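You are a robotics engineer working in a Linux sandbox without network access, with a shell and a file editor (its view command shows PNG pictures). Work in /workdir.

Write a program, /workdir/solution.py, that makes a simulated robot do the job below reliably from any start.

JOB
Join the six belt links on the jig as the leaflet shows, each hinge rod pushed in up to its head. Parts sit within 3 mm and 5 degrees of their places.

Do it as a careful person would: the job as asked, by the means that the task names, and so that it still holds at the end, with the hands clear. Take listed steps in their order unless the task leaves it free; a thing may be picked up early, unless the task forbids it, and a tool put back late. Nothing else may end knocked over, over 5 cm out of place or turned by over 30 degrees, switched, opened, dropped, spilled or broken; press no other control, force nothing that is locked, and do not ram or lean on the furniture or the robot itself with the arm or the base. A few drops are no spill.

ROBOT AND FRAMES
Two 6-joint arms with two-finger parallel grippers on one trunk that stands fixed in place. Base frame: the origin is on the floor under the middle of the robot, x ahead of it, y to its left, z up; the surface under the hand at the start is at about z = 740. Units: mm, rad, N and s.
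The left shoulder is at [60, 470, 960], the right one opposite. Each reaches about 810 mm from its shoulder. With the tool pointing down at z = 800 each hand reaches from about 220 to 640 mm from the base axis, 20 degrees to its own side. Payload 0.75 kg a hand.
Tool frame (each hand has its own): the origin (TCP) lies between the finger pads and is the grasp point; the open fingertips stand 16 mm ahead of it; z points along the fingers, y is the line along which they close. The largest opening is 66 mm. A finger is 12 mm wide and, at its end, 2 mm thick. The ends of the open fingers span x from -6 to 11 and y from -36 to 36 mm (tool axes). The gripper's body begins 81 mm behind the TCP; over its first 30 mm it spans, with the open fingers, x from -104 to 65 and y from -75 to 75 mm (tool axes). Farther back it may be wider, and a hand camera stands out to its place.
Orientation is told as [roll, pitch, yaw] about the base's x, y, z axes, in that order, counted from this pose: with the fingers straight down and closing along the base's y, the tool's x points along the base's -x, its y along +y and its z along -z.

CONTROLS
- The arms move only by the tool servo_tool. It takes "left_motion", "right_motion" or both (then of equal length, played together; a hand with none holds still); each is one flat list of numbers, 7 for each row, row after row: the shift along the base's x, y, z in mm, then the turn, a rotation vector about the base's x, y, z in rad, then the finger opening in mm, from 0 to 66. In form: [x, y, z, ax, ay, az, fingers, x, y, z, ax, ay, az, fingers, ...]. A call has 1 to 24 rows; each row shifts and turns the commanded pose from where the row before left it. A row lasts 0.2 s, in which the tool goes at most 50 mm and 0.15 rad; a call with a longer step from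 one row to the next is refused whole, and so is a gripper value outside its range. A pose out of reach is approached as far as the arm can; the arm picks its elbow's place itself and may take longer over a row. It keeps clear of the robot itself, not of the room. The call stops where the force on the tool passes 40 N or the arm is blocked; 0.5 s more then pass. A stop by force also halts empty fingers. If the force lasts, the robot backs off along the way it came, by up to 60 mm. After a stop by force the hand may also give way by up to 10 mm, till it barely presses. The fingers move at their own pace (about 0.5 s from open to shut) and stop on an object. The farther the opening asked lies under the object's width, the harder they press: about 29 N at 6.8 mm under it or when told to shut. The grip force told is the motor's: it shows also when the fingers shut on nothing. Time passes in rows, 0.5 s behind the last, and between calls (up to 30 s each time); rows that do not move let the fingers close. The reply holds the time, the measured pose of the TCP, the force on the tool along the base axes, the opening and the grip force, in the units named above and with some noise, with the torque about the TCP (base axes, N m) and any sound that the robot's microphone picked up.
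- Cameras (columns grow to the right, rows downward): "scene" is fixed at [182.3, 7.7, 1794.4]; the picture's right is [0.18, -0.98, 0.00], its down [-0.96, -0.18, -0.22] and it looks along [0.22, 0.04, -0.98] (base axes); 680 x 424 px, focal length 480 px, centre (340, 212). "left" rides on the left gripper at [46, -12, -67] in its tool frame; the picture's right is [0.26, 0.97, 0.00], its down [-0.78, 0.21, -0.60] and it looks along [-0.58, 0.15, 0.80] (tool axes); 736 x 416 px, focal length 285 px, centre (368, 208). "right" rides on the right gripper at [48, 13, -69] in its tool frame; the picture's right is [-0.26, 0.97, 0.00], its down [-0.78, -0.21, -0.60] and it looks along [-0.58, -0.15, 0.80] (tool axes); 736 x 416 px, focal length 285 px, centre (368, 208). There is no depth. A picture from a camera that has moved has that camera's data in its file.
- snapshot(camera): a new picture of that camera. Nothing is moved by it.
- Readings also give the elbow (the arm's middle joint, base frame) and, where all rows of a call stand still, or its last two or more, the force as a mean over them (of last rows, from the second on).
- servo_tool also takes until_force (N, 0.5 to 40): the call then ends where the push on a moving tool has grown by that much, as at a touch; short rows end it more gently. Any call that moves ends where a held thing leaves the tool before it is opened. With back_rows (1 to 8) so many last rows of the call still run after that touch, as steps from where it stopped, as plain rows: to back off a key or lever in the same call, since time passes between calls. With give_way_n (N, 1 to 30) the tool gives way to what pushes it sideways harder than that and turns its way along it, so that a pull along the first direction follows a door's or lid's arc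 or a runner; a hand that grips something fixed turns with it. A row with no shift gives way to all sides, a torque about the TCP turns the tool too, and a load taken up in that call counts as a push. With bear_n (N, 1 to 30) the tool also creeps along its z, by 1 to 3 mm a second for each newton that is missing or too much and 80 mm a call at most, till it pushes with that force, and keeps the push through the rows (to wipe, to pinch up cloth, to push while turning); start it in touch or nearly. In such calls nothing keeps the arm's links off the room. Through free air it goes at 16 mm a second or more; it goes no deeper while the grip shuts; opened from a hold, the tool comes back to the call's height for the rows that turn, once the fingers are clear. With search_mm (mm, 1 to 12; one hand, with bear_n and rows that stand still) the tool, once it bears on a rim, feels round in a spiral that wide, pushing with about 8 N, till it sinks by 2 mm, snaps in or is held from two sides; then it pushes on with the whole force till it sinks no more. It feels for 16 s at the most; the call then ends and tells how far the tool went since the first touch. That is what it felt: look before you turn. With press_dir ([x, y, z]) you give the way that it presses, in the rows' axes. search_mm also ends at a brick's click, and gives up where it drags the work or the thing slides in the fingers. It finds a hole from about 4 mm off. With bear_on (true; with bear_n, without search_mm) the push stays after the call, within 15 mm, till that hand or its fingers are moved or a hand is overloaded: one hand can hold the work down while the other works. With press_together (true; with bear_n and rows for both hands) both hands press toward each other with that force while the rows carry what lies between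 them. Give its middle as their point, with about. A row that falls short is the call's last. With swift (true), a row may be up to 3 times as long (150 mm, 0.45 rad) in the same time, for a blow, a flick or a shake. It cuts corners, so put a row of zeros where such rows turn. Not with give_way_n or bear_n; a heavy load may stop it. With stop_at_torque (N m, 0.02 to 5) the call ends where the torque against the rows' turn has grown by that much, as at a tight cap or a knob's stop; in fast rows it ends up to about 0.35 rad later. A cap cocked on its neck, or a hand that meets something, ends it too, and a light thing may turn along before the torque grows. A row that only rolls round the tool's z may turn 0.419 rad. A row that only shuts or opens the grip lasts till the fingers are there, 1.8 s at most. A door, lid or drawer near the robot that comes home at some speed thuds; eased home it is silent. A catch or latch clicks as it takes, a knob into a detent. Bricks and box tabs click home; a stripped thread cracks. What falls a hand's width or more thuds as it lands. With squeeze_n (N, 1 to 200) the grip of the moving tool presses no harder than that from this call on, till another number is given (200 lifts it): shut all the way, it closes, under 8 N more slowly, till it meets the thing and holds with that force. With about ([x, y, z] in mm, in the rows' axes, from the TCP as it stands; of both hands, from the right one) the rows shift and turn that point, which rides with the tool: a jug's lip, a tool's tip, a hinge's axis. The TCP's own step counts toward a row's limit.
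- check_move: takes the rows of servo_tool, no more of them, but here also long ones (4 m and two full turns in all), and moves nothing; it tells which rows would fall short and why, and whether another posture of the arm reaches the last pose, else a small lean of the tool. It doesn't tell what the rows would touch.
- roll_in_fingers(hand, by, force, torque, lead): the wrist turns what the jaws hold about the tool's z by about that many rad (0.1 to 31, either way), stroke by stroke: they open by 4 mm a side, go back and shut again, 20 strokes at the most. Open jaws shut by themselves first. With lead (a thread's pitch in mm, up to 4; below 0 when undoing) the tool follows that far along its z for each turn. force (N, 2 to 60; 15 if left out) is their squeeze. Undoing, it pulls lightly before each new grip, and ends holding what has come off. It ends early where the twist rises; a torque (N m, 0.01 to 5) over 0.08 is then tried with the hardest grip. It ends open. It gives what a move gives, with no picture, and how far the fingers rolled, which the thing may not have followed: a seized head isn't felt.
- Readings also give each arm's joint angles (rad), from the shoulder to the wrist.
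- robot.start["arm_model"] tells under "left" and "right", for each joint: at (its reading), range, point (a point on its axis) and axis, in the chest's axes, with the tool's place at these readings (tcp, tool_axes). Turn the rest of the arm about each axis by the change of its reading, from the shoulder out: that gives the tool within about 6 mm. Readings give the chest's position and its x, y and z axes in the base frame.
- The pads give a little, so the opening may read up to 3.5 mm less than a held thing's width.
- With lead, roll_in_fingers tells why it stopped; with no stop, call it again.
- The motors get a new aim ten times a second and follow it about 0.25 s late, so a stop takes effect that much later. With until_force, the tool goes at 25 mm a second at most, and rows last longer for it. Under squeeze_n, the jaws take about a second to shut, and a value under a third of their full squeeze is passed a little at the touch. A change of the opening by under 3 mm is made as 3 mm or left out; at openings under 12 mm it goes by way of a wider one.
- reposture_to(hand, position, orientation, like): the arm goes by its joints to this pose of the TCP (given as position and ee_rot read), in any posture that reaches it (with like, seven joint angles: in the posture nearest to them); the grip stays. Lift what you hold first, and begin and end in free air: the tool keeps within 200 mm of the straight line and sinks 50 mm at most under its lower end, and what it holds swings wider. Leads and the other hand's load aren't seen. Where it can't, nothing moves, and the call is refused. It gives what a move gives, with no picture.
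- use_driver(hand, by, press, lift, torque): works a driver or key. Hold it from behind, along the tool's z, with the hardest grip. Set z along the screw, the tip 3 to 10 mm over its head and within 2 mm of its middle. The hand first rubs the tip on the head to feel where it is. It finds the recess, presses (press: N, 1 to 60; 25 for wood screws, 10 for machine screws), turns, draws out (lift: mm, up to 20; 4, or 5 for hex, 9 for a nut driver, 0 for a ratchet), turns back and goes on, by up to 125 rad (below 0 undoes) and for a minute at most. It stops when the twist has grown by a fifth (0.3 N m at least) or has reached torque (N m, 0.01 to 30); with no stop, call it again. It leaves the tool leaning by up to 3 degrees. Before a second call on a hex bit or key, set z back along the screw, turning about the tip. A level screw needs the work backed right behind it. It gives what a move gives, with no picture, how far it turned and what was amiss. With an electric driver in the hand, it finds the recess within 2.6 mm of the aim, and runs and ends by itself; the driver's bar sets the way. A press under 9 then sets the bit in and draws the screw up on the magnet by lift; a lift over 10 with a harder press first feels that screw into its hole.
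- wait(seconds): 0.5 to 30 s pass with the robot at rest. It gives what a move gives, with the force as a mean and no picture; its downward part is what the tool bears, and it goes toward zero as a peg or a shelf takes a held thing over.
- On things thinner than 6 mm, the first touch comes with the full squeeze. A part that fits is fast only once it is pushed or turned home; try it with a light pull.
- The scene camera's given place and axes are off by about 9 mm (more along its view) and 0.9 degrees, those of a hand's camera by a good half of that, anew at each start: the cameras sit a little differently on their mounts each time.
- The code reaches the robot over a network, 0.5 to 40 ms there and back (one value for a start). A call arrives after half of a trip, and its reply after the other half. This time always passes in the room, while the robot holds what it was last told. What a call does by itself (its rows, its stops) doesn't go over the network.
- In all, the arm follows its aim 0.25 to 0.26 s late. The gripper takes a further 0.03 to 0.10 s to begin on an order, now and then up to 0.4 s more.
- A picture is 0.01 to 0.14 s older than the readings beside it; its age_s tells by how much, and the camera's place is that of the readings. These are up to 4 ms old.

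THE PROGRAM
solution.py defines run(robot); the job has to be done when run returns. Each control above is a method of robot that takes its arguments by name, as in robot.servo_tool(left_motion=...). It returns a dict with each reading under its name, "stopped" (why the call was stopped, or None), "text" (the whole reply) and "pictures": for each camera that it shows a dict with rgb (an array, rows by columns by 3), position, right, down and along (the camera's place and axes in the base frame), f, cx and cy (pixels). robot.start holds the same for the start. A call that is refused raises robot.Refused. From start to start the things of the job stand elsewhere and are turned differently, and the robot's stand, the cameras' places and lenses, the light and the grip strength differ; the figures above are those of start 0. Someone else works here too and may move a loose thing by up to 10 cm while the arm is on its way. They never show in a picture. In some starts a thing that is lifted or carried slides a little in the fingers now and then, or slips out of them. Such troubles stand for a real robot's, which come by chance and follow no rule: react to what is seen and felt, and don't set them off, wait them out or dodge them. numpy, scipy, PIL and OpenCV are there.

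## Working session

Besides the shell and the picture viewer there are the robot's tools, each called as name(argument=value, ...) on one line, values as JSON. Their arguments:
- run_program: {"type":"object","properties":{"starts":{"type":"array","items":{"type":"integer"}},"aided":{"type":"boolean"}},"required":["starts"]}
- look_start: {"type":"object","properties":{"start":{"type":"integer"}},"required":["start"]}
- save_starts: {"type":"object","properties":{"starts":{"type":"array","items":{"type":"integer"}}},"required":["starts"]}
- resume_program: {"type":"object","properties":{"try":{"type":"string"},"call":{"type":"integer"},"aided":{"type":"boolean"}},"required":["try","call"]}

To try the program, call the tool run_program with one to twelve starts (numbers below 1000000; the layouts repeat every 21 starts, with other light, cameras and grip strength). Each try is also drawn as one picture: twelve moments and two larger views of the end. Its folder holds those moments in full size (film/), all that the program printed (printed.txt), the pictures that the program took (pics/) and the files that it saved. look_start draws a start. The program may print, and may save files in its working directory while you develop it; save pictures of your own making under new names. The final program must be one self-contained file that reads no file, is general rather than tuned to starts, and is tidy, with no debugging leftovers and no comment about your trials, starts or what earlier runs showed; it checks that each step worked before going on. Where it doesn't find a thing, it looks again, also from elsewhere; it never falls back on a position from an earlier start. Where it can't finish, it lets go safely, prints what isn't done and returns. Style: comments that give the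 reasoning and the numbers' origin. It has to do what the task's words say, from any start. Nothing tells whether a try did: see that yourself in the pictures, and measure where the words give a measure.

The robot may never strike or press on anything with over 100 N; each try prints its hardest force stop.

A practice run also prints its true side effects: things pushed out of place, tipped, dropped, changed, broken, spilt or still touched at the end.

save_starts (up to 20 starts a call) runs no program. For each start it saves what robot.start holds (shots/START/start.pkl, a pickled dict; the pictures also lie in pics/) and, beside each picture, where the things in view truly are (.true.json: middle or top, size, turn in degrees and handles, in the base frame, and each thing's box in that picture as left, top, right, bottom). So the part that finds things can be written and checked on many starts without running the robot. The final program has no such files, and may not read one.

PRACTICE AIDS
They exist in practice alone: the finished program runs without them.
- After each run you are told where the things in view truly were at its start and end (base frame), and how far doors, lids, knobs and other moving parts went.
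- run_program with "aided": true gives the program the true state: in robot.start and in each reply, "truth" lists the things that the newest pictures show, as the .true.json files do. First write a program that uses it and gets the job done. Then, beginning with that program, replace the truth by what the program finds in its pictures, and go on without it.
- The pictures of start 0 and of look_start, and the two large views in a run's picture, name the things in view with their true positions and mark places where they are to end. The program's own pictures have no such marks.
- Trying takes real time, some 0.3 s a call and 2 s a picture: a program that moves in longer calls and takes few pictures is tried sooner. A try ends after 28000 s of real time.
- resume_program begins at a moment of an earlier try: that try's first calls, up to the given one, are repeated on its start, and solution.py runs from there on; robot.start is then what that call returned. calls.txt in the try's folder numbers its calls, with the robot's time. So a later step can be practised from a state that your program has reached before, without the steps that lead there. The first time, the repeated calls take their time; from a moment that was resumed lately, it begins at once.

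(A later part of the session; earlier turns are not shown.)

View /workdir/my/a.png

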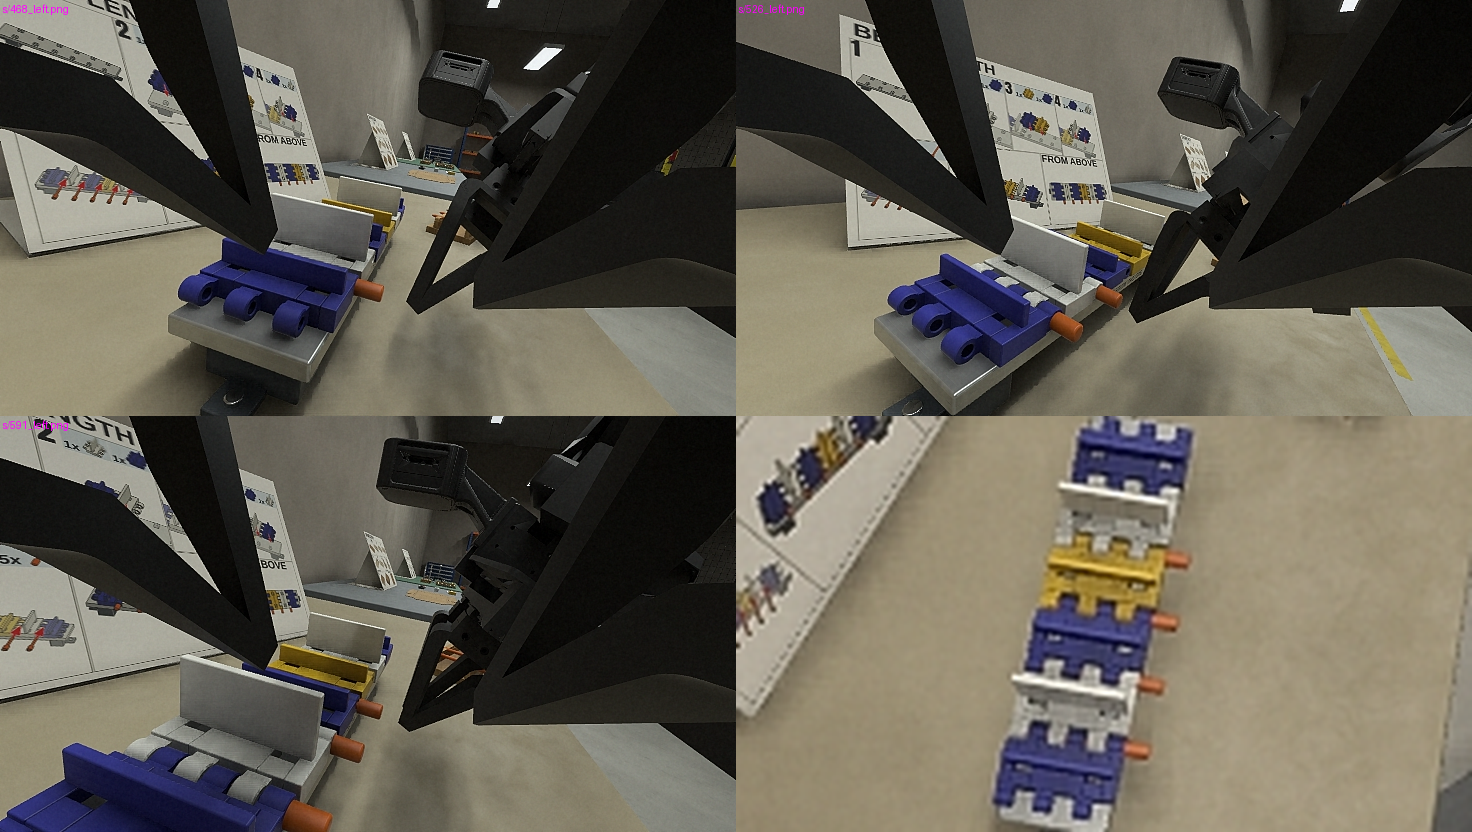

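```bash
cd /workdir && cat src/50_arm.py src/60_room.py
```

```text
# ---------------------------------------------------------------- arms

# Lengths and joint ranges as robot.start["arm_model"] gives them. The joints are counted as
# waist, shoulder, elbow, forearm roll, wrist bend, wrist roll. The wrist is kept bent by
# 0.2 rad at least: when it is straight, its two roll joints swing wildly.
UPPER, KINK, FOREARM, HAND = np.hypot(300, 60), np.arctan2(60, 300), 300.0, 199.7
LOWEST = np.array([-3.05, -1.81, 0.04, -3.05, 0.2, -3.05])
HIGHEST = np.array([3.05, 1.22, 3.10, 3.05, 2.19, 3.05])
STRETCH = UPPER + FOREARM - 2.5         # the wrist's farthest, with the elbow still a bit bent
DOWN = np.diag([-1.0, 1.0, -1.0])       # the tool's axes at roll, pitch and yaw 0
OPEN = 66.0
# By how much a moving joint trails its aim for friction: three quarters of what was measured,
# so that making up for it never overshoots.
FRICTION = np.array([0.003, 0.011, 0.005, 0.004, 0.004, 0.004])


def leaning(direction, lean):
    """Tool axes that close across a direction, with the wrist leaning back from it."""
    return rot("z", direction) @ rot("y", -lean) @ DOWN


def facing(T):
    """The direction across which a tool closes, as leaning() takes it."""
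    return heading(T) - np.pi / 2


def forward(shoulder, q):
    """The poses of the forearm (at the elbow) and of the tool for these joint angles."""
    upper = rot("z", q[0]) @ rot("y", q[1] + KINK)
    fore = pose(shoulder + UPPER * upper[:, 2], rot("z", q[0]) @ rot("y", q[1] + q[2]))
    wrist = pose((0, 0, FOREARM), rot("z", q[3]) @ rot("y", q[4]) @ rot("z", q[5]))
    return fore, fore @ wrist @ pose((0, 0, HAND))


def inverse(shoulder, T):
    """Joint angles, elbow up, and the wrist's distance, for one tool pose or an array of them."""
    w = T[..., :3, 3] - HAND * T[..., :3, 2] - shoulder
    distance = np.linalg.norm(w, axis=-1)
    cosine = (distance ** 2 - UPPER ** 2 - FOREARM ** 2) / (2 * UPPER * FOREARM)
    bend = np.arccos(np.clip(cosine, -1, 1))
    waist = np.arctan2(w[..., 1], w[..., 0])
    tilt = (np.arctan2(np.hypot(w[..., 0], w[..., 1]), w[..., 2])
            - np.arctan2(FOREARM * np.sin(bend), UPPER + FOREARM * np.cos(bend)))
    fore = Rotation.from_euler("ZY", np.c_[np.ravel(waist), np.ravel(tilt + bend)]).inv()
    M = fore.as_matrix().reshape(np.shape(waist) + (3, 3)) @ T[..., :3, :3]
    return np.stack([waist, tilt - KINK, bend + KINK, np.arctan2(M[..., 1, 2], M[..., 0, 2]),
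                     np.arccos(np.clip(M[..., 2, 2], -1, 1)),
                     np.arctan2(M[..., 2, 1], -M[..., 2, 0])], axis=-1), distance


class Arm:
    """One arm, moved by the true poses of its tool, in the frame of the scene camera's map.

    The true pose differs from the readings by an offset in each joint and by the map's shift;
    both are learnt from pictures of the jig. What that leaves over at the latest picture is
    kept as a local correction.
    """

    def __init__(self, robot, hand):
        self.robot, self.hand = robot, hand
        self.side = 1 if hand == "left" else -1
        self.shoulder = (np.array(robot.start["chest position"])
                         + robot.start["arm_model"][hand]["point"][1])
        self.offsets, self.shift, self.local = np.zeros(6), np.zeros(3), np.zeros(6)
        self.sightings = []
        self.take(robot.start)
        self.aim, self.width = self.read, OPEN      # as last told
        self.goal = self.angles                     # where the joints are meant to be
        self.way = np.zeros(6)                      # -1 to 1: how each joint moved last
        self.lag = np.zeros(6)                      # how far the aim must lead, beyond friction
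        self.mount = None                           # the camera, in the tool's frame
        self.load = None                            # the held Thing, posed in the tool's frame

    def take(self, reply):
        turn = Rotation.from_euler("xyz", reply[self.hand + "_ee_rot"]).as_matrix()
        self.read = pose(reply[self.hand + "_position"], turn @ DOWN)
        self.angles = inverse(self.shoulder, self.read)[0]
        self.opening = reply[self.hand + "_width"]

    def true_pose(self, angles):
        T = shifted(forward(self.shoulder, angles + self.offsets)[1], self.shift)
        return nudged(T, self.local)

    @property
    def tool(self):
        return self.true_pose(self.angles)

    def solve(self, T):
        """Motor angles and the wrist's distance for true tool poses."""
        T = np.array(T)
        T[..., :3, 3] -= self.shift + self.local[:3]
        T[..., :3, :3] = Rotation.from_rotvec(-self.local[3:]).as_matrix() @ T[..., :3, :3]
        q, distance = inverse(self.shoulder, T)
        return q - self.offsets, distance

    def strain(self, T, spare=1.0):
        """How awkward poses are: 0 if easy, infinite if too near the end of the arm's range."""
        q, distance = self.solve(T)
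        within = ((q > LOWEST + 0.1 * spare) & (q < HIGHEST - 0.1 * spare)).all(-1)
        cost = np.maximum(distance - 560, 0) / 20 + 5 * np.maximum(0.5 - q[..., 4], 0)
        return np.where(within & (distance < STRETCH - 6 * spare), cost, np.inf)

    def raised(self, T, by):
        """The pose so much higher, and drawn in if the arm would be too short for that."""
        if by <= 0:
            return T
        T = shifted(T, by * UP)
        q, distance = self.solve(T)
        return shifted(T, -max(distance - STRETCH + 6, 0) * rot("z", q[0])[:, 0])

    def aimed(self, target, direction, lean, distance):
        """The tool's pose at which its camera has a point in view from so far off."""
        R = leaning(direction, lean)
        # 0.38 rad off the tool's z, the camera looks just under its own fingertips.
        eye = target - distance * R @ rot("y", -0.38)[:, 2]
        return pose(eye - R @ self.mount[:3, 3], R)

    def stand(self, turn, reach, height):
        """An upright pose so far out from and over the shoulder, turned toward the arm's side."""
        R = leaning(self.side * turn, 0)
        return pose(self.shoulder + self.shift - reach * R[:, 0] + height * UP, R)

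    def gaps(self, T, eye, points):
        """How far the lines of sight to these points would pass the arm's middle line."""
        fore = forward(self.shoulder, self.solve(T)[0])[0]
        joints = np.array([self.shoulder, *apply(fore, [(0, 0, 0), (0, 0, FOREARM)]), T[:3, 3]])
        line = np.linspace(joints[:-1], joints[1:], 10).reshape(-1, 3) - eye
        rays = (points - eye) / np.linalg.norm(points - eye, axis=-1, keepdims=True)
        return np.sqrt(np.abs((line ** 2).sum(1) - np.maximum(rays @ line.T, 0) ** 2).min(-1))

    def correct(self, true):
        """Takes the tool to be at this pose now."""
        self.local = np.zeros(6)
        self.local = step(self.tool, true)

    def learn(self, true):
        """Fits the joint offsets and the map's shift to all poses seen at the jig so far."""
        if all(np.abs(self.angles - q).max() > 0.08 for q, _ in self.sightings):
            self.sightings.append((self.angles, true))
        # Expected sizes of the nine unknowns, and of what they leave unexplained (mm, rad).
        sizes = np.array([0.012, 0.012, 0.012, 0.035, 0.035, 0.035, 25, 25, 8])
        noise = np.array([1.5, 1.5, 1.5, 0.007, 0.007, 0.007])

        def misfit(x):
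            misses = [step(shifted(forward(self.shoulder, q + x[:6])[1], x[6:]), T) / noise
                      for q, T in self.sightings]
            return np.concatenate(misses + [x / sizes])

        x = least_squares(misfit, np.r_[self.offsets, self.shift], x_scale=sizes).x
        self.offsets, self.shift = x[:6], x[6:]
        self.correct(true)

    def shift_by(self, way):
        """Takes the hand to have been so much farther on, in all that was learnt."""
        self.shift = self.shift + way
        self.sightings = [(q, shifted(T, way)) for q, T in self.sightings]

    def move(self, path, pace=30.0, width=None, **options):
        """Goes through true poses at so many mm a row; returns why it stopped, or None."""
        self.width = self.width if width is None else width
        rows, last = [], self.true_pose(self.goal)
        for T in path:
            way = step(last, T)
            for point in between(last, T, int(max(norm(way[:3]) / pace, norm(way[3:]) / 0.11)) + 1):
                if np.isinf(self.strain(point, spare=0)):
                    raise Mishap(f"the {self.hand} arm can't reach")
                rows.append(self.solve(point)[0])
            last = T
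        return self.play(rows, **options)

    def play(self, goals, **options):
        rows = []
        for q in goals:
            self.way = np.clip(self.way + (q - self.goal) / 0.002, -1, 1)
            aim = q + self.lag + FRICTION * self.way
            aim[2] = max(aim[2], KINK + 0.1)        # the elbow is never told to lock straight
            aim = forward(self.shoulder, np.clip(aim, LOWEST - (0, 0, 0, 0, 0.1, 0), HIGHEST))[1]
            way = step(self.aim, aim)
            count = int(max(norm(way[:3]) / 49, norm(way[3:]) / 0.148)) + 1     # a row's limits
            rows += [[*(way / count), self.width]] * count
            self.aim, self.goal = aim, q
        for k in range(0, len(rows), 24):
            motion = {self.hand + "_motion": np.ravel(rows[k:k + 24]).tolist()}
            reply = self.robot.servo_tool(**motion, **options)
            self.take(reply)
            stopped = reply["stopped"] or ("out of reach" in reply["text"] and "out of reach")
            if stopped:
                # The rows left undone aren't told, so the aim is taken to be at the hand.
                self.aim, self.goal = self.read, self.angles
                self.way, self.lag = np.zeros(6), np.zeros(6)
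                return stopped
        return None

    def go(self, path, pace=30.0, width=None):
        """A move that is meant to touch nothing."""
        stopped = self.move(path, pace, width)
        if stopped:
            raise Mishap(f"the {self.hand} arm stopped: {stopped}")

    def pause(self, seconds=0.5):
        self.take(self.robot.wait(seconds=seconds))

    def grip(self, width, rows=5):
        """Opens or shuts the fingers, which may be up to 1 s in starting and travelling."""
        self.width = width
        self.play([self.goal] * rows)

    def holds(self, thickness, play=1.5):
        """The pads give, so the opening may read 3.5 mm under the width of what is held."""
        return max(thickness - 3.5, 2) < self.opening < thickness + play

    def tip_height(self, T):
        """How far the fingers' lowest corner would be over the table at the pose T."""
        return apply(T, finger_skin(self.opening))[:, 2].min() - TABLE

    def allow_for_lag(self, share=1.0):
        self.lag += share * np.clip(self.goal - self.angles, -0.04, 0.04)

    def miss(self, T, point=(0, 0, 0)):
        """From where a point of the tool is to where it would be at the pose T."""
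        return apply(T, point) - apply(self.tool, point)

    def creep(self, T, tolerance=3.0, stride=12.0):
        """Goes to T in short moves, each of which makes up for the miss of the one before."""
        start = self.true_pose(self.goal)
        stages = between(start, T, int(norm(step(start, T)[:3]) / stride) + 1)
        for k, stage in enumerate(stages + [T] * 3):
            if k >= len(stages) and norm(self.miss(T)) < tolerance:
                break
            self.allow_for_lag(0.7 if k else 0)
            self.go([stage], pace=8)

    def approach(self, T, way, tolerance, point=FINGER_TIP):
        """Comes to T along a direction, and again, till a point of the tool is near that line.

        The joints stick, so small corrections at the goal do nothing or too much; but the
        same run-up ends at the same place within a millimetre, and so does what follows it.
        """
        start = shifted(T, -24 * way)
        for _ in range(8):
            self.go([start] * 2 + between(start, T, 6), pace=12)
            miss = self.miss(T, point)
            along, turn = miss @ way, step(self.tool, T)[3:]
            if norm(miss - along * way) < tolerance and abs(along) < 2.5 and norm(turn) < 0.02:
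                return True
            self.allow_for_lag(1.0 if norm(miss) > 3 else 0.6)
        return False


# ---------------------------------------------------------------- what stands where

SLOTS = [pose(((k - 2.5) * PITCH, 0, 0)) for k in range(6)]                     # on the jig
HINGES = [pose(((k - 2) * PITCH, -HALF_WIDTH + 0.5, HINGE_Z)) for k in range(5)]    # rods, home
FOREARM_SKIN = box((-30, 30), (-30, 30), range(0, 331, 30))


class Room:
    """The arms, what is known of the things on the table, and ways between them."""

    def __init__(self, robot):
        self.robot = robot
        self.arms = [Arm(robot, hand) for hand in HANDS]
        self.scene = self.jig = self.table = None
        self.leaflet, self.rest = [], []
        self.loose = []                         # links and rods that are still to be used
        self.spotted = []                       # those of them that a hand's camera has found
        self.belt, self.hinged = [], {}         # links on the jig, and rods in them by hinge
        self.closed = set()                     # hinges whose rod was seen to be home
        self.lost = []                          # parts as they were last known, to be looked for
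        self.ghosts = []                        # parts that a closer look showed not to be there
        self.searches = {shape.colour: 0 for shape in PARTS}        # those in vain
        self.mishaps = 0

    def other(self, arm):
        return self.arms[arm is self.arms[0]]

    def things(self, *without):
        everything = ([self.jig] + self.leaflet + self.rest + self.loose + self.belt
                      + list(self.hinged.values()))
        return [t for t in everything if t is not None and t not in without]

    def lying_about(self, *shapes):
        return [thing for thing in self.loose if thing.shape in shapes]

    def lacks(self, shape):
        """Whether fewer loose parts of a shape are known than the job still needs."""
        needed = (len(HINGES) - len(self.hinged) if shape is ROD
                  else BELT[len(self.belt):].count(shape.colour))
        return len(self.lying_about(shape)) < needed

    def forget(self, *things):
        self.loose = [t for t in self.loose if t not in things]
        self.spotted = [t for t in self.spotted if t not in things]

    def hand_parts(self, arm):
        load = [(arm.load.shape, arm.tool @ arm.load.T)] if arm.load else []
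        return [(GRIPPER, arm.tool)] + fingers(arm.tool, arm.opening) + load

    def room_for(self, arm, T, width, things, load=None):
        """The clearance of a gripper at T, of its forearm and of what it holds."""
        fore = shifted(forward(arm.shoulder, arm.solve(T)[0] + arm.offsets)[0], arm.shift)
        body = np.r_[apply(T, BODY_SKIN), apply(fore, FOREARM_SKIN)]
        tips = apply(T, finger_skin(width))
< truncated 77 characters >graze the table
            return 0.0
        held = apply(T @ load.T, load.shape.skin) if load else np.zeros((0, 3))
        return min(body[:, 2].min() - TABLE,
                   clearance(np.r_[body, tips, held], [*things, (BEAM, pose(arm.shift))]))

    def inland(self, point):
        """How far a point lies inside the table's edges."""
        return self.table[cell_of(point)]

    # ------------------------------------------------------------ travelling

    def arc(self, arm, A, B, pull):
        """Poses from A to B that swing the wrist about the shoulder, drawn in on the way."""
        ends = []
        for T in (A, B):
            w = T[:3, 3] - HAND * T[:3, 2] - arm.shoulder - arm.shift
            waist = np.arctan2(w[1], w[0])
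            ends.append([waist, np.hypot(w[0], w[1]), T[2, 3], wrap(facing(T) - waist)])
        a, b = np.array(ends)
        tilts = [pose(R=rot("z", -facing(T)) @ T[:3, :3]) for T in (A, B)]
        length = max(abs(b[0] - a[0]) * 700, abs(b[1] - a[1]) + 2 * pull, abs(b[2] - a[2]),
                     abs(b[3] + b[0] - a[3] - a[0]) * 200, norm(step(*tilts)) * 200)
        count, path = int(length / 24) + 1, []
        for k, tilt in enumerate(between(*tilts, count), 1):
            waist, radius, z, turn = a + (b - a) * k / count
            radius -= pull * np.sqrt(abs(np.sin(np.pi * k / count)))
            R = rot("z", waist + turn) @ tilt[:3, :3]
            p = arm.shoulder + arm.shift + radius * rot("z", waist)[:, 0] + HAND * R[:, 2]
            path.append(pose((p[0], p[1], z), R))
        return path

    def swing(self, arm, A, B):
        """Poses from A to B on which all joints turn evenly, so the wrist is never straight."""
        a, b = arm.solve([A, B])[0]
        count = int(np.abs(b - a).max() / 0.04) + 1
        return [arm.true_pose(a + (b - a) * k / count) for k in range(1, count + 1)]

    def route(self, arm, goal, width):
        """The lowest free way to goal, as a rise and a path; a thing that slips falls little."""
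        start = arm.tool
        things = self.things() + self.hand_parts(self.other(arm))
        ends = [self.room_for(arm, T, width, things, arm.load) for T in (start, goal)]
        rises = (0, 20, 40, 70, 110, 160)
        arcs = sorted(itertools.product(rises, (0, 40, 90, 150)), key=lambda c: c[0] + 0.5 * c[1])
        for margin in (18, 8, 3):
            for rise, pull in arcs + [(rise, None) for rise in rises]:
                z = min(start[2, 3], goal[2, 3]) + rise
                A, B = (arm.raised(T, z - T[2, 3]) for T in (start, goal))
                path = self.swing(arm, A, B) if pull is None else self.arc(arm, A, B, pull)
                path += between(B, goal, int(rise / 24) + 1)
                if np.isinf(arm.strain([A] + path, spare=0.2)).any():
                    continue
                if np.abs(np.diff(arm.solve([A] + path)[0], axis=0)).max() > 0.6:
                    continue        # a roll joint would have to go round the other way
                if arm.load and min(self.inland((T @ arm.load.T)[:3, 3]) for T in path) < min(
                        60, *(self.inland((T @ arm.load.T)[:3, 3]) - 10 for T in (start, goal))):
                    continue        # what slips must not fall off the table
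                if arm.load and min(apply(T @ arm.load.T, arm.load.shape.skin)[:, 2].min()
                                    for T in path) < TABLE + 10:
                    continue
                # Near its ends the way can't be freer than they are.
                if all(self.room_for(arm, T, width, things, arm.load) >= min(
                        [margin] + [room - 1 + norm(step(T, end)[:3]) / 5
                                    for room, end in zip(ends, (start, goal))]) for T in path):
                    return A, path
        return None

    def try_to_travel(self, arm, goal, width=None):
        """Takes a hand through free air, if there is a way; an empty one may stand up for it."""
        width = arm.width if width is None else width
        for via in (False, True):
            if via and not arm.load:
                self.stand_up(arm)
            route = self.route(arm, goal, max(width, arm.width))
            if route:
                # Rising leaves the soft joints at their lowest, so what is learnt of their lag
                # here keeps the hand at or over its way.
                if route[0][2, 3] > arm.tool[2, 3] + 1:
                    arm.go([route[0]])
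                    arm.allow_for_lag()
                arm.go(route[1], width=width)
                return True
        return False

    def travel(self, arm, goal, width=None):
        if not self.try_to_travel(arm, goal, width):
            raise Mishap(f"the {arm.hand} hand finds no free way")

    def stand_up(self, arm):
        """Brings a hand upright and high over the table, at an easy reach."""
        route = self.route(arm, arm.stand(arm.side * arm.angles[0], 380, 0), arm.width)
        if route:
            arm.go([route[0]] + route[1])

    def withdraw(self, arm):
        """Takes a hand that is among things a little way out, to where there is most room."""
        here, things = arm.tool, self.things()

        def room(way):
            poses = [shifted(here, k * way) for k in (10, 25, 45)]
            if np.isinf(arm.strain(poses, spare=0.1)).any():
                return -np.inf
            return sum(self.room_for(arm, T, arm.opening, things, arm.load) for T in poses)

        if here[2, 3] < JIG_Z + 90:
            inward = -rot("z", arm.angles[0])[:, 0]
            ways = [UP, -here[:3, 2], (2 * UP + inward) / 2.2, (UP + 2 * inward) / 2.2]
            way = max(ways, key=lambda way: room(way) + 10 * way[2])
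            if np.isfinite(room(way)):
                arm.move([shifted(here, 45 * way)], pace=8)

    def park(self, *arms):
        """Takes hands to the side, out of the scene camera's view; one may bar the other's way."""
        for arm in arms * 2:
            goal = arm.stand(1.2, 290, 40)
            if norm(arm.miss(goal)) > 60:
                self.try_to_travel(arm, goal)

    # ------------------------------------------------------------ looking

    def picture(self, camera):
        return self.robot.snapshot(camera=camera)["pictures"][camera]

    def view(self, arm, *without):
        """A new picture from a hand, with all known things but these as screens."""
        arm.pause()
        screens = (fingers(arm.tool, arm.opening) + self.things(*without)
                   + [Thing(*part) for part in self.hand_parts(self.other(arm))[:3]])
        return View(self.picture(arm.hand), arm.tool @ arm.mount, screens)

    def overview(self):
        """The scene camera's view; what a parked arm hides is filled in with it elsewhere."""
        self.park(*self.arms)
        picture = self.picture("scene")
        view, rgb = View(picture), picture["rgb"].copy()
        eye = view.camera[:3, 3]
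        for arm in self.arms:
            # An arm's links reach up to 50 mm from their middle line.
            shown, behind = [arm.tool], TABLE_MIDDLE[arm.gaps(arm.tool, eye, TABLE_MIDDLE) < 50]
            stands = [arm.stand(turn, reach, 60)
                      for turn in (0.6, 0, -0.5, -0.9) for reach in (260, 360, 460)]
            for _ in range(2):
                goal = min(stands, key=lambda T: (arm.gaps(T, eye, behind) < 50).sum())
                freed = arm.gaps(goal, eye, behind) >= 50
                if freed.sum() > 0.01 * len(TABLE_MIDDLE) and self.try_to_travel(arm, goal):
                    before, now = (np.max([arm.gaps(T, eye, view.rays()) for T in poses], axis=0)
                                   for poses in (shown, [arm.tool]))
                    better = before < np.minimum(now, 130)
                    rgb[better] = self.picture("scene")["rgb"][better]
                    shown, behind = shown + [arm.tool], behind[~freed]
            self.park(arm)
        return View({**picture, "rgb": rgb})

    def calibrate(self, arm):
        """Finds the camera's place on the hand from the fingers, dark against the table."""
        for reach, turn in ((340, 0), (380, -0.5), (420, -0.3), (340, -0.8)):
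            self.travel(arm, arm.stand(turn, reach, 40))
            arm.pause()
            picture = self.picture(arm.hand)
            view = View(picture, inv(arm.read) @ told_camera(picture))
            # The task's "good half" of 9 mm and 0.9 degrees, most of it along the view.
            fit = Fit([view], fingers(np.eye(4), arm.opening, FINGERS),
                      pose(FINGER_TIP, view.camera[:3, :3]), (3, 3, 8, 0.006, 0.006, 0.006), 3)
            if fit.score > 0.62:
                arm.mount = inv(fit.move) @ view.camera
                return
        raise Mishap(f"the {arm.hand} camera doesn't show its fingers")

    def sight_jig(self, arm, view=None, doubt=(4, 0.015)):
        """Sets right where the hand is taken to be, by the jig and the links on it."""
        parts = [self.jig] + self.belt
        view = view or self.view(arm)
        view.screens = [part for part in view.screens if part not in parts]

        def fitted(wider):
            return Fit([view], parts, arm.tool, wider * np.repeat(doubt, 3),
                       search=4 if wider * doubt[0] > 2 else 0)

        fit = fitted(1)
        if fit.score < 0.55:
            again = fitted(2.5)
            fit = again if again.score > fit.score + 0.03 else fit
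        # The bare jig scores 0.75 or more; the links' crowded edges merge in a blurred picture,
        # and with all six a right fit can score as little as 0.5.
        seen = fit.score > 0.55 - 0.02 * len(self.belt) and fit.count > 40
        if seen:
            view.follow(inv(fit.move))
            (arm.learn if fit.count > 250 else arm.correct)(inv(fit.move) @ arm.tool)
        view.screens += parts
        return seen

    def count_teeth(self, arm, views):
        """The teeth repeat, so only the jig's ends show if an arm's views are a whole pitch off."""
        def merit(pitches):
            T = self.jig.T @ pose((pitches * PITCH, 0, 0))
            return sum(Fit([view], [(JIG, T)], T, np.repeat((1, 0.005), 3)).support
                       for view in views)

        for view in views:
            view.screens.remove(self.jig)
        arm.shift_by(-max((0, -1, 1), key=merit) * PITCH * self.jig.T[:3, 0])

    def get_bearings(self, arm):
        """Looks at the jig from high up and from three sides, which ties the arm to the map."""
        views = []
        for turn, lean, height in ((-0.5, 0.3, 170), (0.3, 0.45, 130), (-1.1, 0.5, 110),
                                   (-0.7, 0.2, 220), (0, 0.4, 170), (-0.3, 0.6, 110)):
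            direction = heading(self.jig.T) + arm.side * turn
            for aside in range(60, 400, 40):
                goal = pose(apply(self.jig.T, (-arm.side * aside, 0, height))
                            - height * np.tan(lean + 0.3) * rot("z", direction)[:, 0],
                            leaning(direction, lean))
                if arm.strain(goal, spare=2) < 1.5 and self.room_for(
                        arm, goal, OPEN, self.things()) >= 40:
                    self.travel(arm, goal)
                    view = self.view(arm)
                    if self.sight_jig(arm, view, (6, 0.025) if views else (18, 0.035)):
                        views.append(view)
                    break
            if len(views) == 3:
                break
        if not views:
            self.jig = self.jig if self.other(arm).sightings else None
            raise Mishap(f"the {arm.hand} camera doesn't find the jig")
        self.count_teeth(arm, views)

    def locate_jig(self, view):
        """If the scene camera's view doesn't show the jig, each hand looks from high up."""
        self.table = find_table(view)
        jig = None if self.mishaps % 2 else find_jig(view, self.table)      # it may have misled
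        for arm, reach in itertools.product(self.arms, (380, 480)):
            if jig is None and self.try_to_travel(arm, arm.stand(-0.7, reach, 60)):
                view = self.view(arm)
                self.table = np.maximum(self.table, find_table(view))
                jig = find_jig(view, self.table)
                self.park(arm)
        if jig is None:
            raise Mishap("the jig isn't to be seen")
        self.jig = Thing(JIG, jig)

    def in_rest(self, points):
        """Which points lie over the rods' rest."""
        places = [(points[..., :2] - rest.T[:2, 3]) @ rest.T[:2, :2] for rest in self.rest]
        return np.any([(np.abs(p) < (110, 45)).all(-1) for p in places], axis=0)

    def resting(self, view, thing):
        """A part as it would be if it lay level, on the table or in the rest, where it shows."""
        def at(z):
            return view.at_height(thing.T[:3, 3], z)[:2]

        if thing.shape is not ROD:
            return Thing(thing.shape, flat(*at(TABLE), TABLE, heading(thing.T)))
        if self.in_rest(thing.middle):
            return Thing(ROD, flat(*at(ROD_Z), ROD_Z, heading(thing.T)))
        return Thing(ROD, lying(*at(TABLE + HEAD_RADIUS), heading(thing.T)))

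    def note_obstacles(self, view):
        leaflet, rest = find_leaflet(view, self.jig.T), find_rest(view, self.table)
        self.leaflet = self.leaflet if leaflet is None else [Thing(LEAFLET, leaflet)]
        self.rest = self.rest if rest is None else [Thing(REST, rest)]

    def level_parts(self, view, shape, known):
        """Parts of one shape that lie level on the table or in the rest, the likeliest first."""
        if shape is not ROD:
            return [Thing(shape, T) for T in find_links(view, shape, self.table, known)]
        rods = []
        for rest in self.rest:
            across = heading(rest.T) + np.radians(np.r_[-15:16:3, 165:196:3])
            rods = find_rods(view, "orange", ROD_Z, across, self.in_rest(PLAN), known)
        # The rods in the rest all point the same way; the surest of them tells which.
        rods = [T if T[:3, 1] @ rods[0][:3, 1] > 0 else T @ END_FOR_END for T in rods]
        rods += [lying(*T[:2, 3], heading(T)) for T in find_rods(
            view, "thin orange", TABLE + 4, np.radians(range(0, 360, 4)), self.table > 0,
            known | covered(view, self.rest))]
        return [Thing(ROD, T) for T in rods]

    def survey(self):
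        """Finds the loose things anew in the scene camera's picture."""
        self.scene = view = self.overview()
        if self.jig is None:
            self.locate_jig(view)
        self.note_obstacles(view)
        view.screens = [self.jig] + self.belt
        self.loose = list(self.spotted)
        for shape in filter(self.lacks, PARTS):
            known = covered(view, self.things(*self.rest))
            for thing in self.level_parts(view, shape, known):
                if self.lacks(shape) and not any(map(thing.is_at, self.spotted + self.ghosts)):
                    self.loose.append(thing)
```

```bash
cd /workdir && cat src/75_rodplan.py src/80_links.py
```

```text
    # ------------------------------------------------------------ rods

    def runs(self, hinge, holds, backs, width, without):
        """(cost, arm, hold, home) of ways to move along a hinge, from and to so far out.

        A rod is round, so the tool may be rolled about it, toward its own shoulder.
        """
        things, found = self.room.things(*without), []
        for arm, hold, roll in itertools.product(self.room.arms, holds, (0, 0.25, 0.5, 0.7)):
            rolled = pose(R=rot("y", -arm.side * roll))
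            home = self.room.jig.T @ HINGES[hinge] @ rolled
            poses = [home @ pose((0, -back, 0)) @ hold.T for back in backs]
            # The other hand will watch from its own side; if this camera looks at the rod from
            # that side too, the two views cross too flatly to place the point.
            x, _, z = (rolled @ hold.T @ arm.mount)[:3, 3]
            alike = max(arm.side * np.arctan2(x, z) - 0.25, 0)
            cost = hold.cost + 1.5 * roll + 5 * alike + arm.strain(poses).max()
            if np.isfinite(cost):
                cost += tightness(min(self.room.room_for(arm, T, width, things) for T in poses))
                found.append((cost, arm, hold, home))
        return sorted((f for f in found if np.isfinite(f[0])), key=lambda f: f[0])

    def next_rod_move(self, hinge):
        """(pick, home, place) of the next move; a rod goes to a place if it needs another hold."""
        room = self.room
        for _, pick, place in (self.rescue(rod) for rod in room.lying_about(ROD) if rod.askew):
            if pick:
                return pick, None, place
        picks = [pick for rod in room.lying_about(ROD) if not rod.askew for pick in self.picks(rod)]
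        runs = self.runs(hinge, ROD_HOLDS, (SHAFT + 35, SHAFT - THREADED), OPENING, [])
        moves = [(pick.cost + cost, pick, home, None) for pick in picks
                 for cost, arm, hold, home in runs if arm is pick.arm and hold is pick.hold]
        if picks and runs and min([m[0] for m in moves], default=np.inf) > 4:
            rod = min(picks, key=lambda pick: pick.cost).thing
            things = room.things(rod)
            places = np.array([lying(*p, heading(room.jig.T) + a) @ pose((0, -30, 0))
                               for p in self.spots(things) for a in np.arange(-3, 4) * 0.4])
            cost, pick, place = self.by_a_spot([p for p in picks if p.thing is rod], runs[0][3],
                                               [way[:3] for way in runs], things, places)
            moves.append((cost + 1, pick, None, place))
        return min(moves, key=lambda m: m[0], default=(0, None, None, None))[1:]

    # ------------------------------------------------------------ looking

    def lookouts(self, arm, target, busy):
        """Poses from which a hand's camera sees a point past the parts busy, the best first."""
        found, things = [], self.room.things() + busy
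        screens = [(shape, P) for shape, P in things if shape is not ROD]
        for turn, lean, distance in itertools.product((0.6, 0.9, 1.2, 1.5), (0.3, 0.5, 0.7),
                                                      (160, 190, 220, 260, 300)):
            T = arm.aimed(target, heading(self.room.jig.T) - arm.side * turn, lean, distance)
            eye = (T @ arm.mount)[:3, 3]
            cost = arm.strain(T, spare=1.5) / 2 + abs(turn - 1.1) + abs(lean - 0.6) + distance / 60
            if (np.isfinite(cost) and not hidden(eye, target[None], screens)[0]
                    and self.room.room_for(arm, T, OPEN, things) > 30):
                found.append((cost, T))
        return [T for _, T in sorted(found, key=lambda f: f[0])]

    def overlooks(self, target, eyes):
        """(arm, pose) from which a camera looks down on a point, best far from these eyes.

        The fingers stay 130 mm over the table, higher than a link that lies on top of the belt.
        """
        found, things = [], self.room.things()
        around = target + box((-25, 0, 25), (-25, 0, 25), [0])
        for arm, turn, lean in itertools.product(self.room.arms, (0, -0.7, 0.7, -1.4, 1.4),
                                                 (-0.25, 0, 0.25, 0.5)):
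            way = target - arm.shoulder
            for distance in (220, 250, 290, 340):
                T = arm.aimed(target, np.arctan2(way[1], way[0]) + turn, lean, distance)
                if (arm.tip_height(T) > 130 and arm.strain(T, spare=1.5) < 2
                        and self.room.room_for(arm, T, OPEN, things) > 30):
                    eye = (T @ arm.mount)[:3, 3]
                    parallax = min([0.6] + [norm(eye - other) / distance for other in eyes])
                    cost = distance / 60 + abs(lean) + abs(turn) / 2 - 6 * parallax
                    found.append((cost + 6 * hidden(eye, around, things).mean(), arm, T))
                    break
        return [choice[1:] for choice in sorted(found, key=lambda f: f[0])]


# ---------------------------------------------------------------- taking and setting down

def look_closely(room, pick, doubt, earlier=None):
    """Ties the hand to the part that it is about to take, which also shows that it is there.

    An earlier view, from farther off, makes the part's distance surer.
    """
    arm, thing = pick.arm, pick.thing
    view = room.view(arm, thing)
    tilt = 0.06 if thing.askew else 0.02
    sigma = (doubt, doubt, doubt / 2, tilt, 1e-6 if thing.shape is ROD else tilt, doubt / 120)
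    fit = Fit([view], [thing], thing.T, sigma, search=4 if doubt > 3 else 1)
    seen = fit.move @ thing.T
    # A link that has been pushed along itself also fits one knuckle off.
    aliases = [seen @ pose((0, side * (KNUCKLES[0] - KNUCKLES[1]), 0)) for side in (-1, 1)
               if thing.shape is not ROD and not earlier]
    misled = any(Fit([view], [(thing.shape, T)], T, sigma).support > fit.support for T in aliases)
    # Arm and map together are off by up to 13 mm; much more means that the part has been moved.
    moved = norm(apply(fit.move, thing.middle) - thing.middle) > 20
    if fit.score < 0.45 or fit.count < 40 or misled or moved:
        room.lost.append(thing)
        raise Mishap("the part isn't where it was")
    if earlier:
        both = Fit([view, earlier], [(thing.shape, seen)], seen, sigma)
        seen = both.move @ seen if both.score > fit.score - 0.1 else seen
    # The turn on the table is the part's own, as is the tilt of one that lies askew; the rest
    # is the arm's and the map's error.
    turn = (seen[:3, :3] @ thing.T[:3, :3].T if thing.askew
            else rot("z", heading(seen) - heading(thing.T)))
    before, thing.T = thing.T, pose(thing.T[:3, 3], turn @ thing.T[:3, :3])
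    pick.tool, pick.way = thing.T @ inv(before) @ pick.tool, turn @ pick.way
    arm.correct(thing.T @ inv(seen) @ arm.tool)
    view.follow(thing.T @ inv(seen))
    return view


def check_link_in_hand(room, arm, needed=True):
    """Measures how a link sits in the fingers, where it can slide and tip but not turn."""
    view = room.view(arm)
    held = arm.tool @ arm.load.T
    for wider in (1, 2.5):
        fit = Fit([view], [(arm.load.shape, held)], arm.tool @ pose(FINGER_TIP),
                  wider * np.array((3, 1, 3, 0.02, 0.07, 0.02)), search=3)
        if fit.score > 0.45 and fit.count > 40:
            arm.load.T = inv(arm.tool) @ fit.move @ held
            view.screens.append((arm.load.shape, fit.move @ held))
            return view
    if needed or arm.opening < 2:
        raise Mishap("the link isn't in the fingers")
    return view


def take(room, pick):
    """Grips a part and lifts it clear."""
    arm, hover = pick.arm, shifted(pick.tool, -HOVER * pick.way)
    room.travel(arm, hover, pick.width)
    # A hand that has come in too high has the part under its picture's edge.
    arm.allow_for_lag()
    arm.go([hover])
    view = look_closely(room, pick, 8)
    # 24 mm short of the hold the fingertips are still clear of the part.
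    arm.approach(shifted(pick.tool, -24 * pick.way), pick.way, 3)
    look_closely(room, pick, 2, view)
    slack = (pick.width - pick.hold.thickness) / 2
    if not arm.approach(shifted(pick.tool, -24 * pick.way), pick.way, min(slack / 3, 2)):
        raise Mishap("the hand doesn't settle over the part")
    arm.go([pick.tool], pace=5)
    if arm.tip_height(pick.tool) > 3:       # lower down, it may be the table that holds it off
        arm.creep(pick.tool, tolerance=2)
    arm.grip(0)
    # A part that has yet to come round to the fingers reads wider, till it is lifted.
    if not arm.holds(pick.hold.thickness, 1.5 if pick.hold.square and not pick.thing.askew else 8):
        arm.grip(pick.width)
        arm.go([shifted(pick.tool, -24 * pick.way)], pace=8)
        room.lost.append(pick.thing)
        raise Mishap("the fingers have missed the part")
    room.forget(pick.thing)
    arm.load = Thing(pick.thing.shape, inv(pick.hold.T))
    out = shifted(arm.tool, pick.slide + 3 * UP)
    if pick.slide.any():
        arm.creep(out)
    arm.go([arm.raised(out, 25)], pace=8)
    if not arm.holds(pick.hold.thickness):
        raise Mishap("the part hasn't come up with the fingers")


def let_go(arm):
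    """Opens the fingers and takes them straight up."""
    arm.grip(OPENING)
    arm.load = None
    arm.go([arm.raised(arm.true_pose(arm.goal), HOVER)], pace=10)


def set_on_table(room, planner, arm, place=None):
    """Sets the held part down at this place, or at another if no way leads there."""
    def go_to(place):
        return room.try_to_travel(arm, shifted(place @ inv(arm.load.T), 35 * UP))

    if place is None or not go_to(place):
        room.park(room.other(arm))
        places = planner.places_for(arm, arm.tool, arm.load, room.things())
        places = list(itertools.islice(places, 30))
        first = 4 * room.mishaps % 9        # not the same again, in case the place was at fault
        place = next(filter(go_to, places[first:] + places[:first]), None)
        if place is None:
            raise Mishap("there is no room to set the part down")
    view = None if arm.load.shape is ROD else check_link_in_hand(room, arm, needed=False)
    room.sight_jig(arm, view)
    tool = place @ inv(arm.load.T)
    arm.allow_for_lag()
    arm.approach(shifted(tool, 15 * UP), -UP, 3)
    # The soft joints make 2 mm too deep a light push, but the fingers stay off the table.
    arm.go([shifted(tool, -min(arm.tip_height(tool) - 0.5, 2) * UP)], pace=4)
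    let_go(arm)


def lower_into_slot(room, arm, seat):
    """Lowers the held link onto its teeth; tells whether it went all the way down.

    Its knuckles pass those of its neighbour with 2 mm to spare, from 14 mm over the plate on.
    """
    for height, tolerance in ((30, 2.5), (18, 2.0), (18, 0.9)):
        if height < 30:
            room.sight_jig(arm, check_link_in_hand(room, arm), doubt=(1, 0.005))
        tool, middle = seat @ inv(arm.load.T), arm.load.T[:3, 3]
        arm.approach(shifted(tool, height * UP), -UP, tolerance, middle)
    arm.go([shifted(tool, -1.5 * UP)], pace=3)
    # A link on top of something is 5 mm or more short. One that hangs on the teeth's slopes
    # gets a push; the soft joints make 3 mm deeper some 5 N.
    if -5 < arm.miss(tool, middle)[2] < -2:
        arm.go([shifted(tool, -4.5 * UP)], pace=3)
    if arm.miss(tool, middle)[2] > -3:
        return True
    arm.go([shifted(tool, 40 * UP)], pace=8)
    return False


def lies_in(seat, T):
    """Whether a link at the pose T, which is the same from both ends, lies in this slot."""
    offs = [offset(seat, T @ turn) for turn in (np.eye(4), HALF_TURN)]
    return any(norm(off[:3]) < 3.5 and norm(off[3:]) < 0.06 for off in offs)


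def seat_link(room, arm, link):
    """Sets the held link where the next one belongs, and checks that it lies there."""
    seat = link.T
    # From right over the slot the camera sees little of the jig, so it first looks from the front;
    # best from where the link is clear of the plate, whose edge would overturn it if it slipped.
    for back, up in ((88, 30), (55, 35), (35, 45), (75, 60), (15, 45)):
        stand = seat @ pose((0, -back, up)) @ inv(arm.load.T)
        if np.isfinite(arm.strain(stand)) and room.room_for(
                arm, stand, arm.opening, room.things(), arm.load) > 12:
            room.travel(arm, stand)
            if room.sight_jig(arm, check_link_in_hand(room, arm)):
                break
    else:
        raise Mishap("the jig doesn't show past the link")
    room.travel(arm, shifted(seat @ inv(arm.load.T), 45 * UP))
    arm.allow_for_lag()
    room.lost.append(link)      # the slot is to be searched, unless the link is seen to lie right
    if not any(lower_into_slot(room, arm, seat) for _ in range(4)):
        raise Mishap("the link doesn't go down onto its teeth")
    let_go(arm)
    room.loose.append(link)
    view = room.view(arm)
    room.sight_jig(arm, view, doubt=(1, 0.005))
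    view.screens.remove(link)
    fit = Fit([view], [link], seat, (2, 2, 2, 0.04, 0.04, 0.04), search=2)
    if fit.score < 0.45 or not lies_in(seat, fit.move @ seat):
        raise Mishap("the link lies askew on the jig")
    room.forget(link)
    room.lost.remove(link)
    room.belt.append(link)


def move_a_link(room, planner):
    link = planner.seated(len(room.belt))
    for thing in room.lying_about(link.shape):
        if lies_in(link.T, thing.T):        # it has slipped from the fingers right over its slot
            room.forget(thing)
            room.belt.append(link)
            return
    pick, place = planner.next_link_move()
    if pick is None:
        raise Mishap(f"no {link.shape.colour} link is to be had")
    in_the_slot = [thing for thing in room.loose if thing.askew
                   and clearance(apply(link.T, link.shape.skin), [thing]) < 0]
    if place is None and in_the_slot:
        raise Mishap("a fallen link lies in the way")
    planner.failed.append(pick.tool)
    take(room, pick)
    check_link_in_hand(room, pick.arm)
    planner.failed.pop()
    if place is None:
        seat_link(room, pick.arm, link)
    else:
        set_on_table(room, planner, pick.arm, place)
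```

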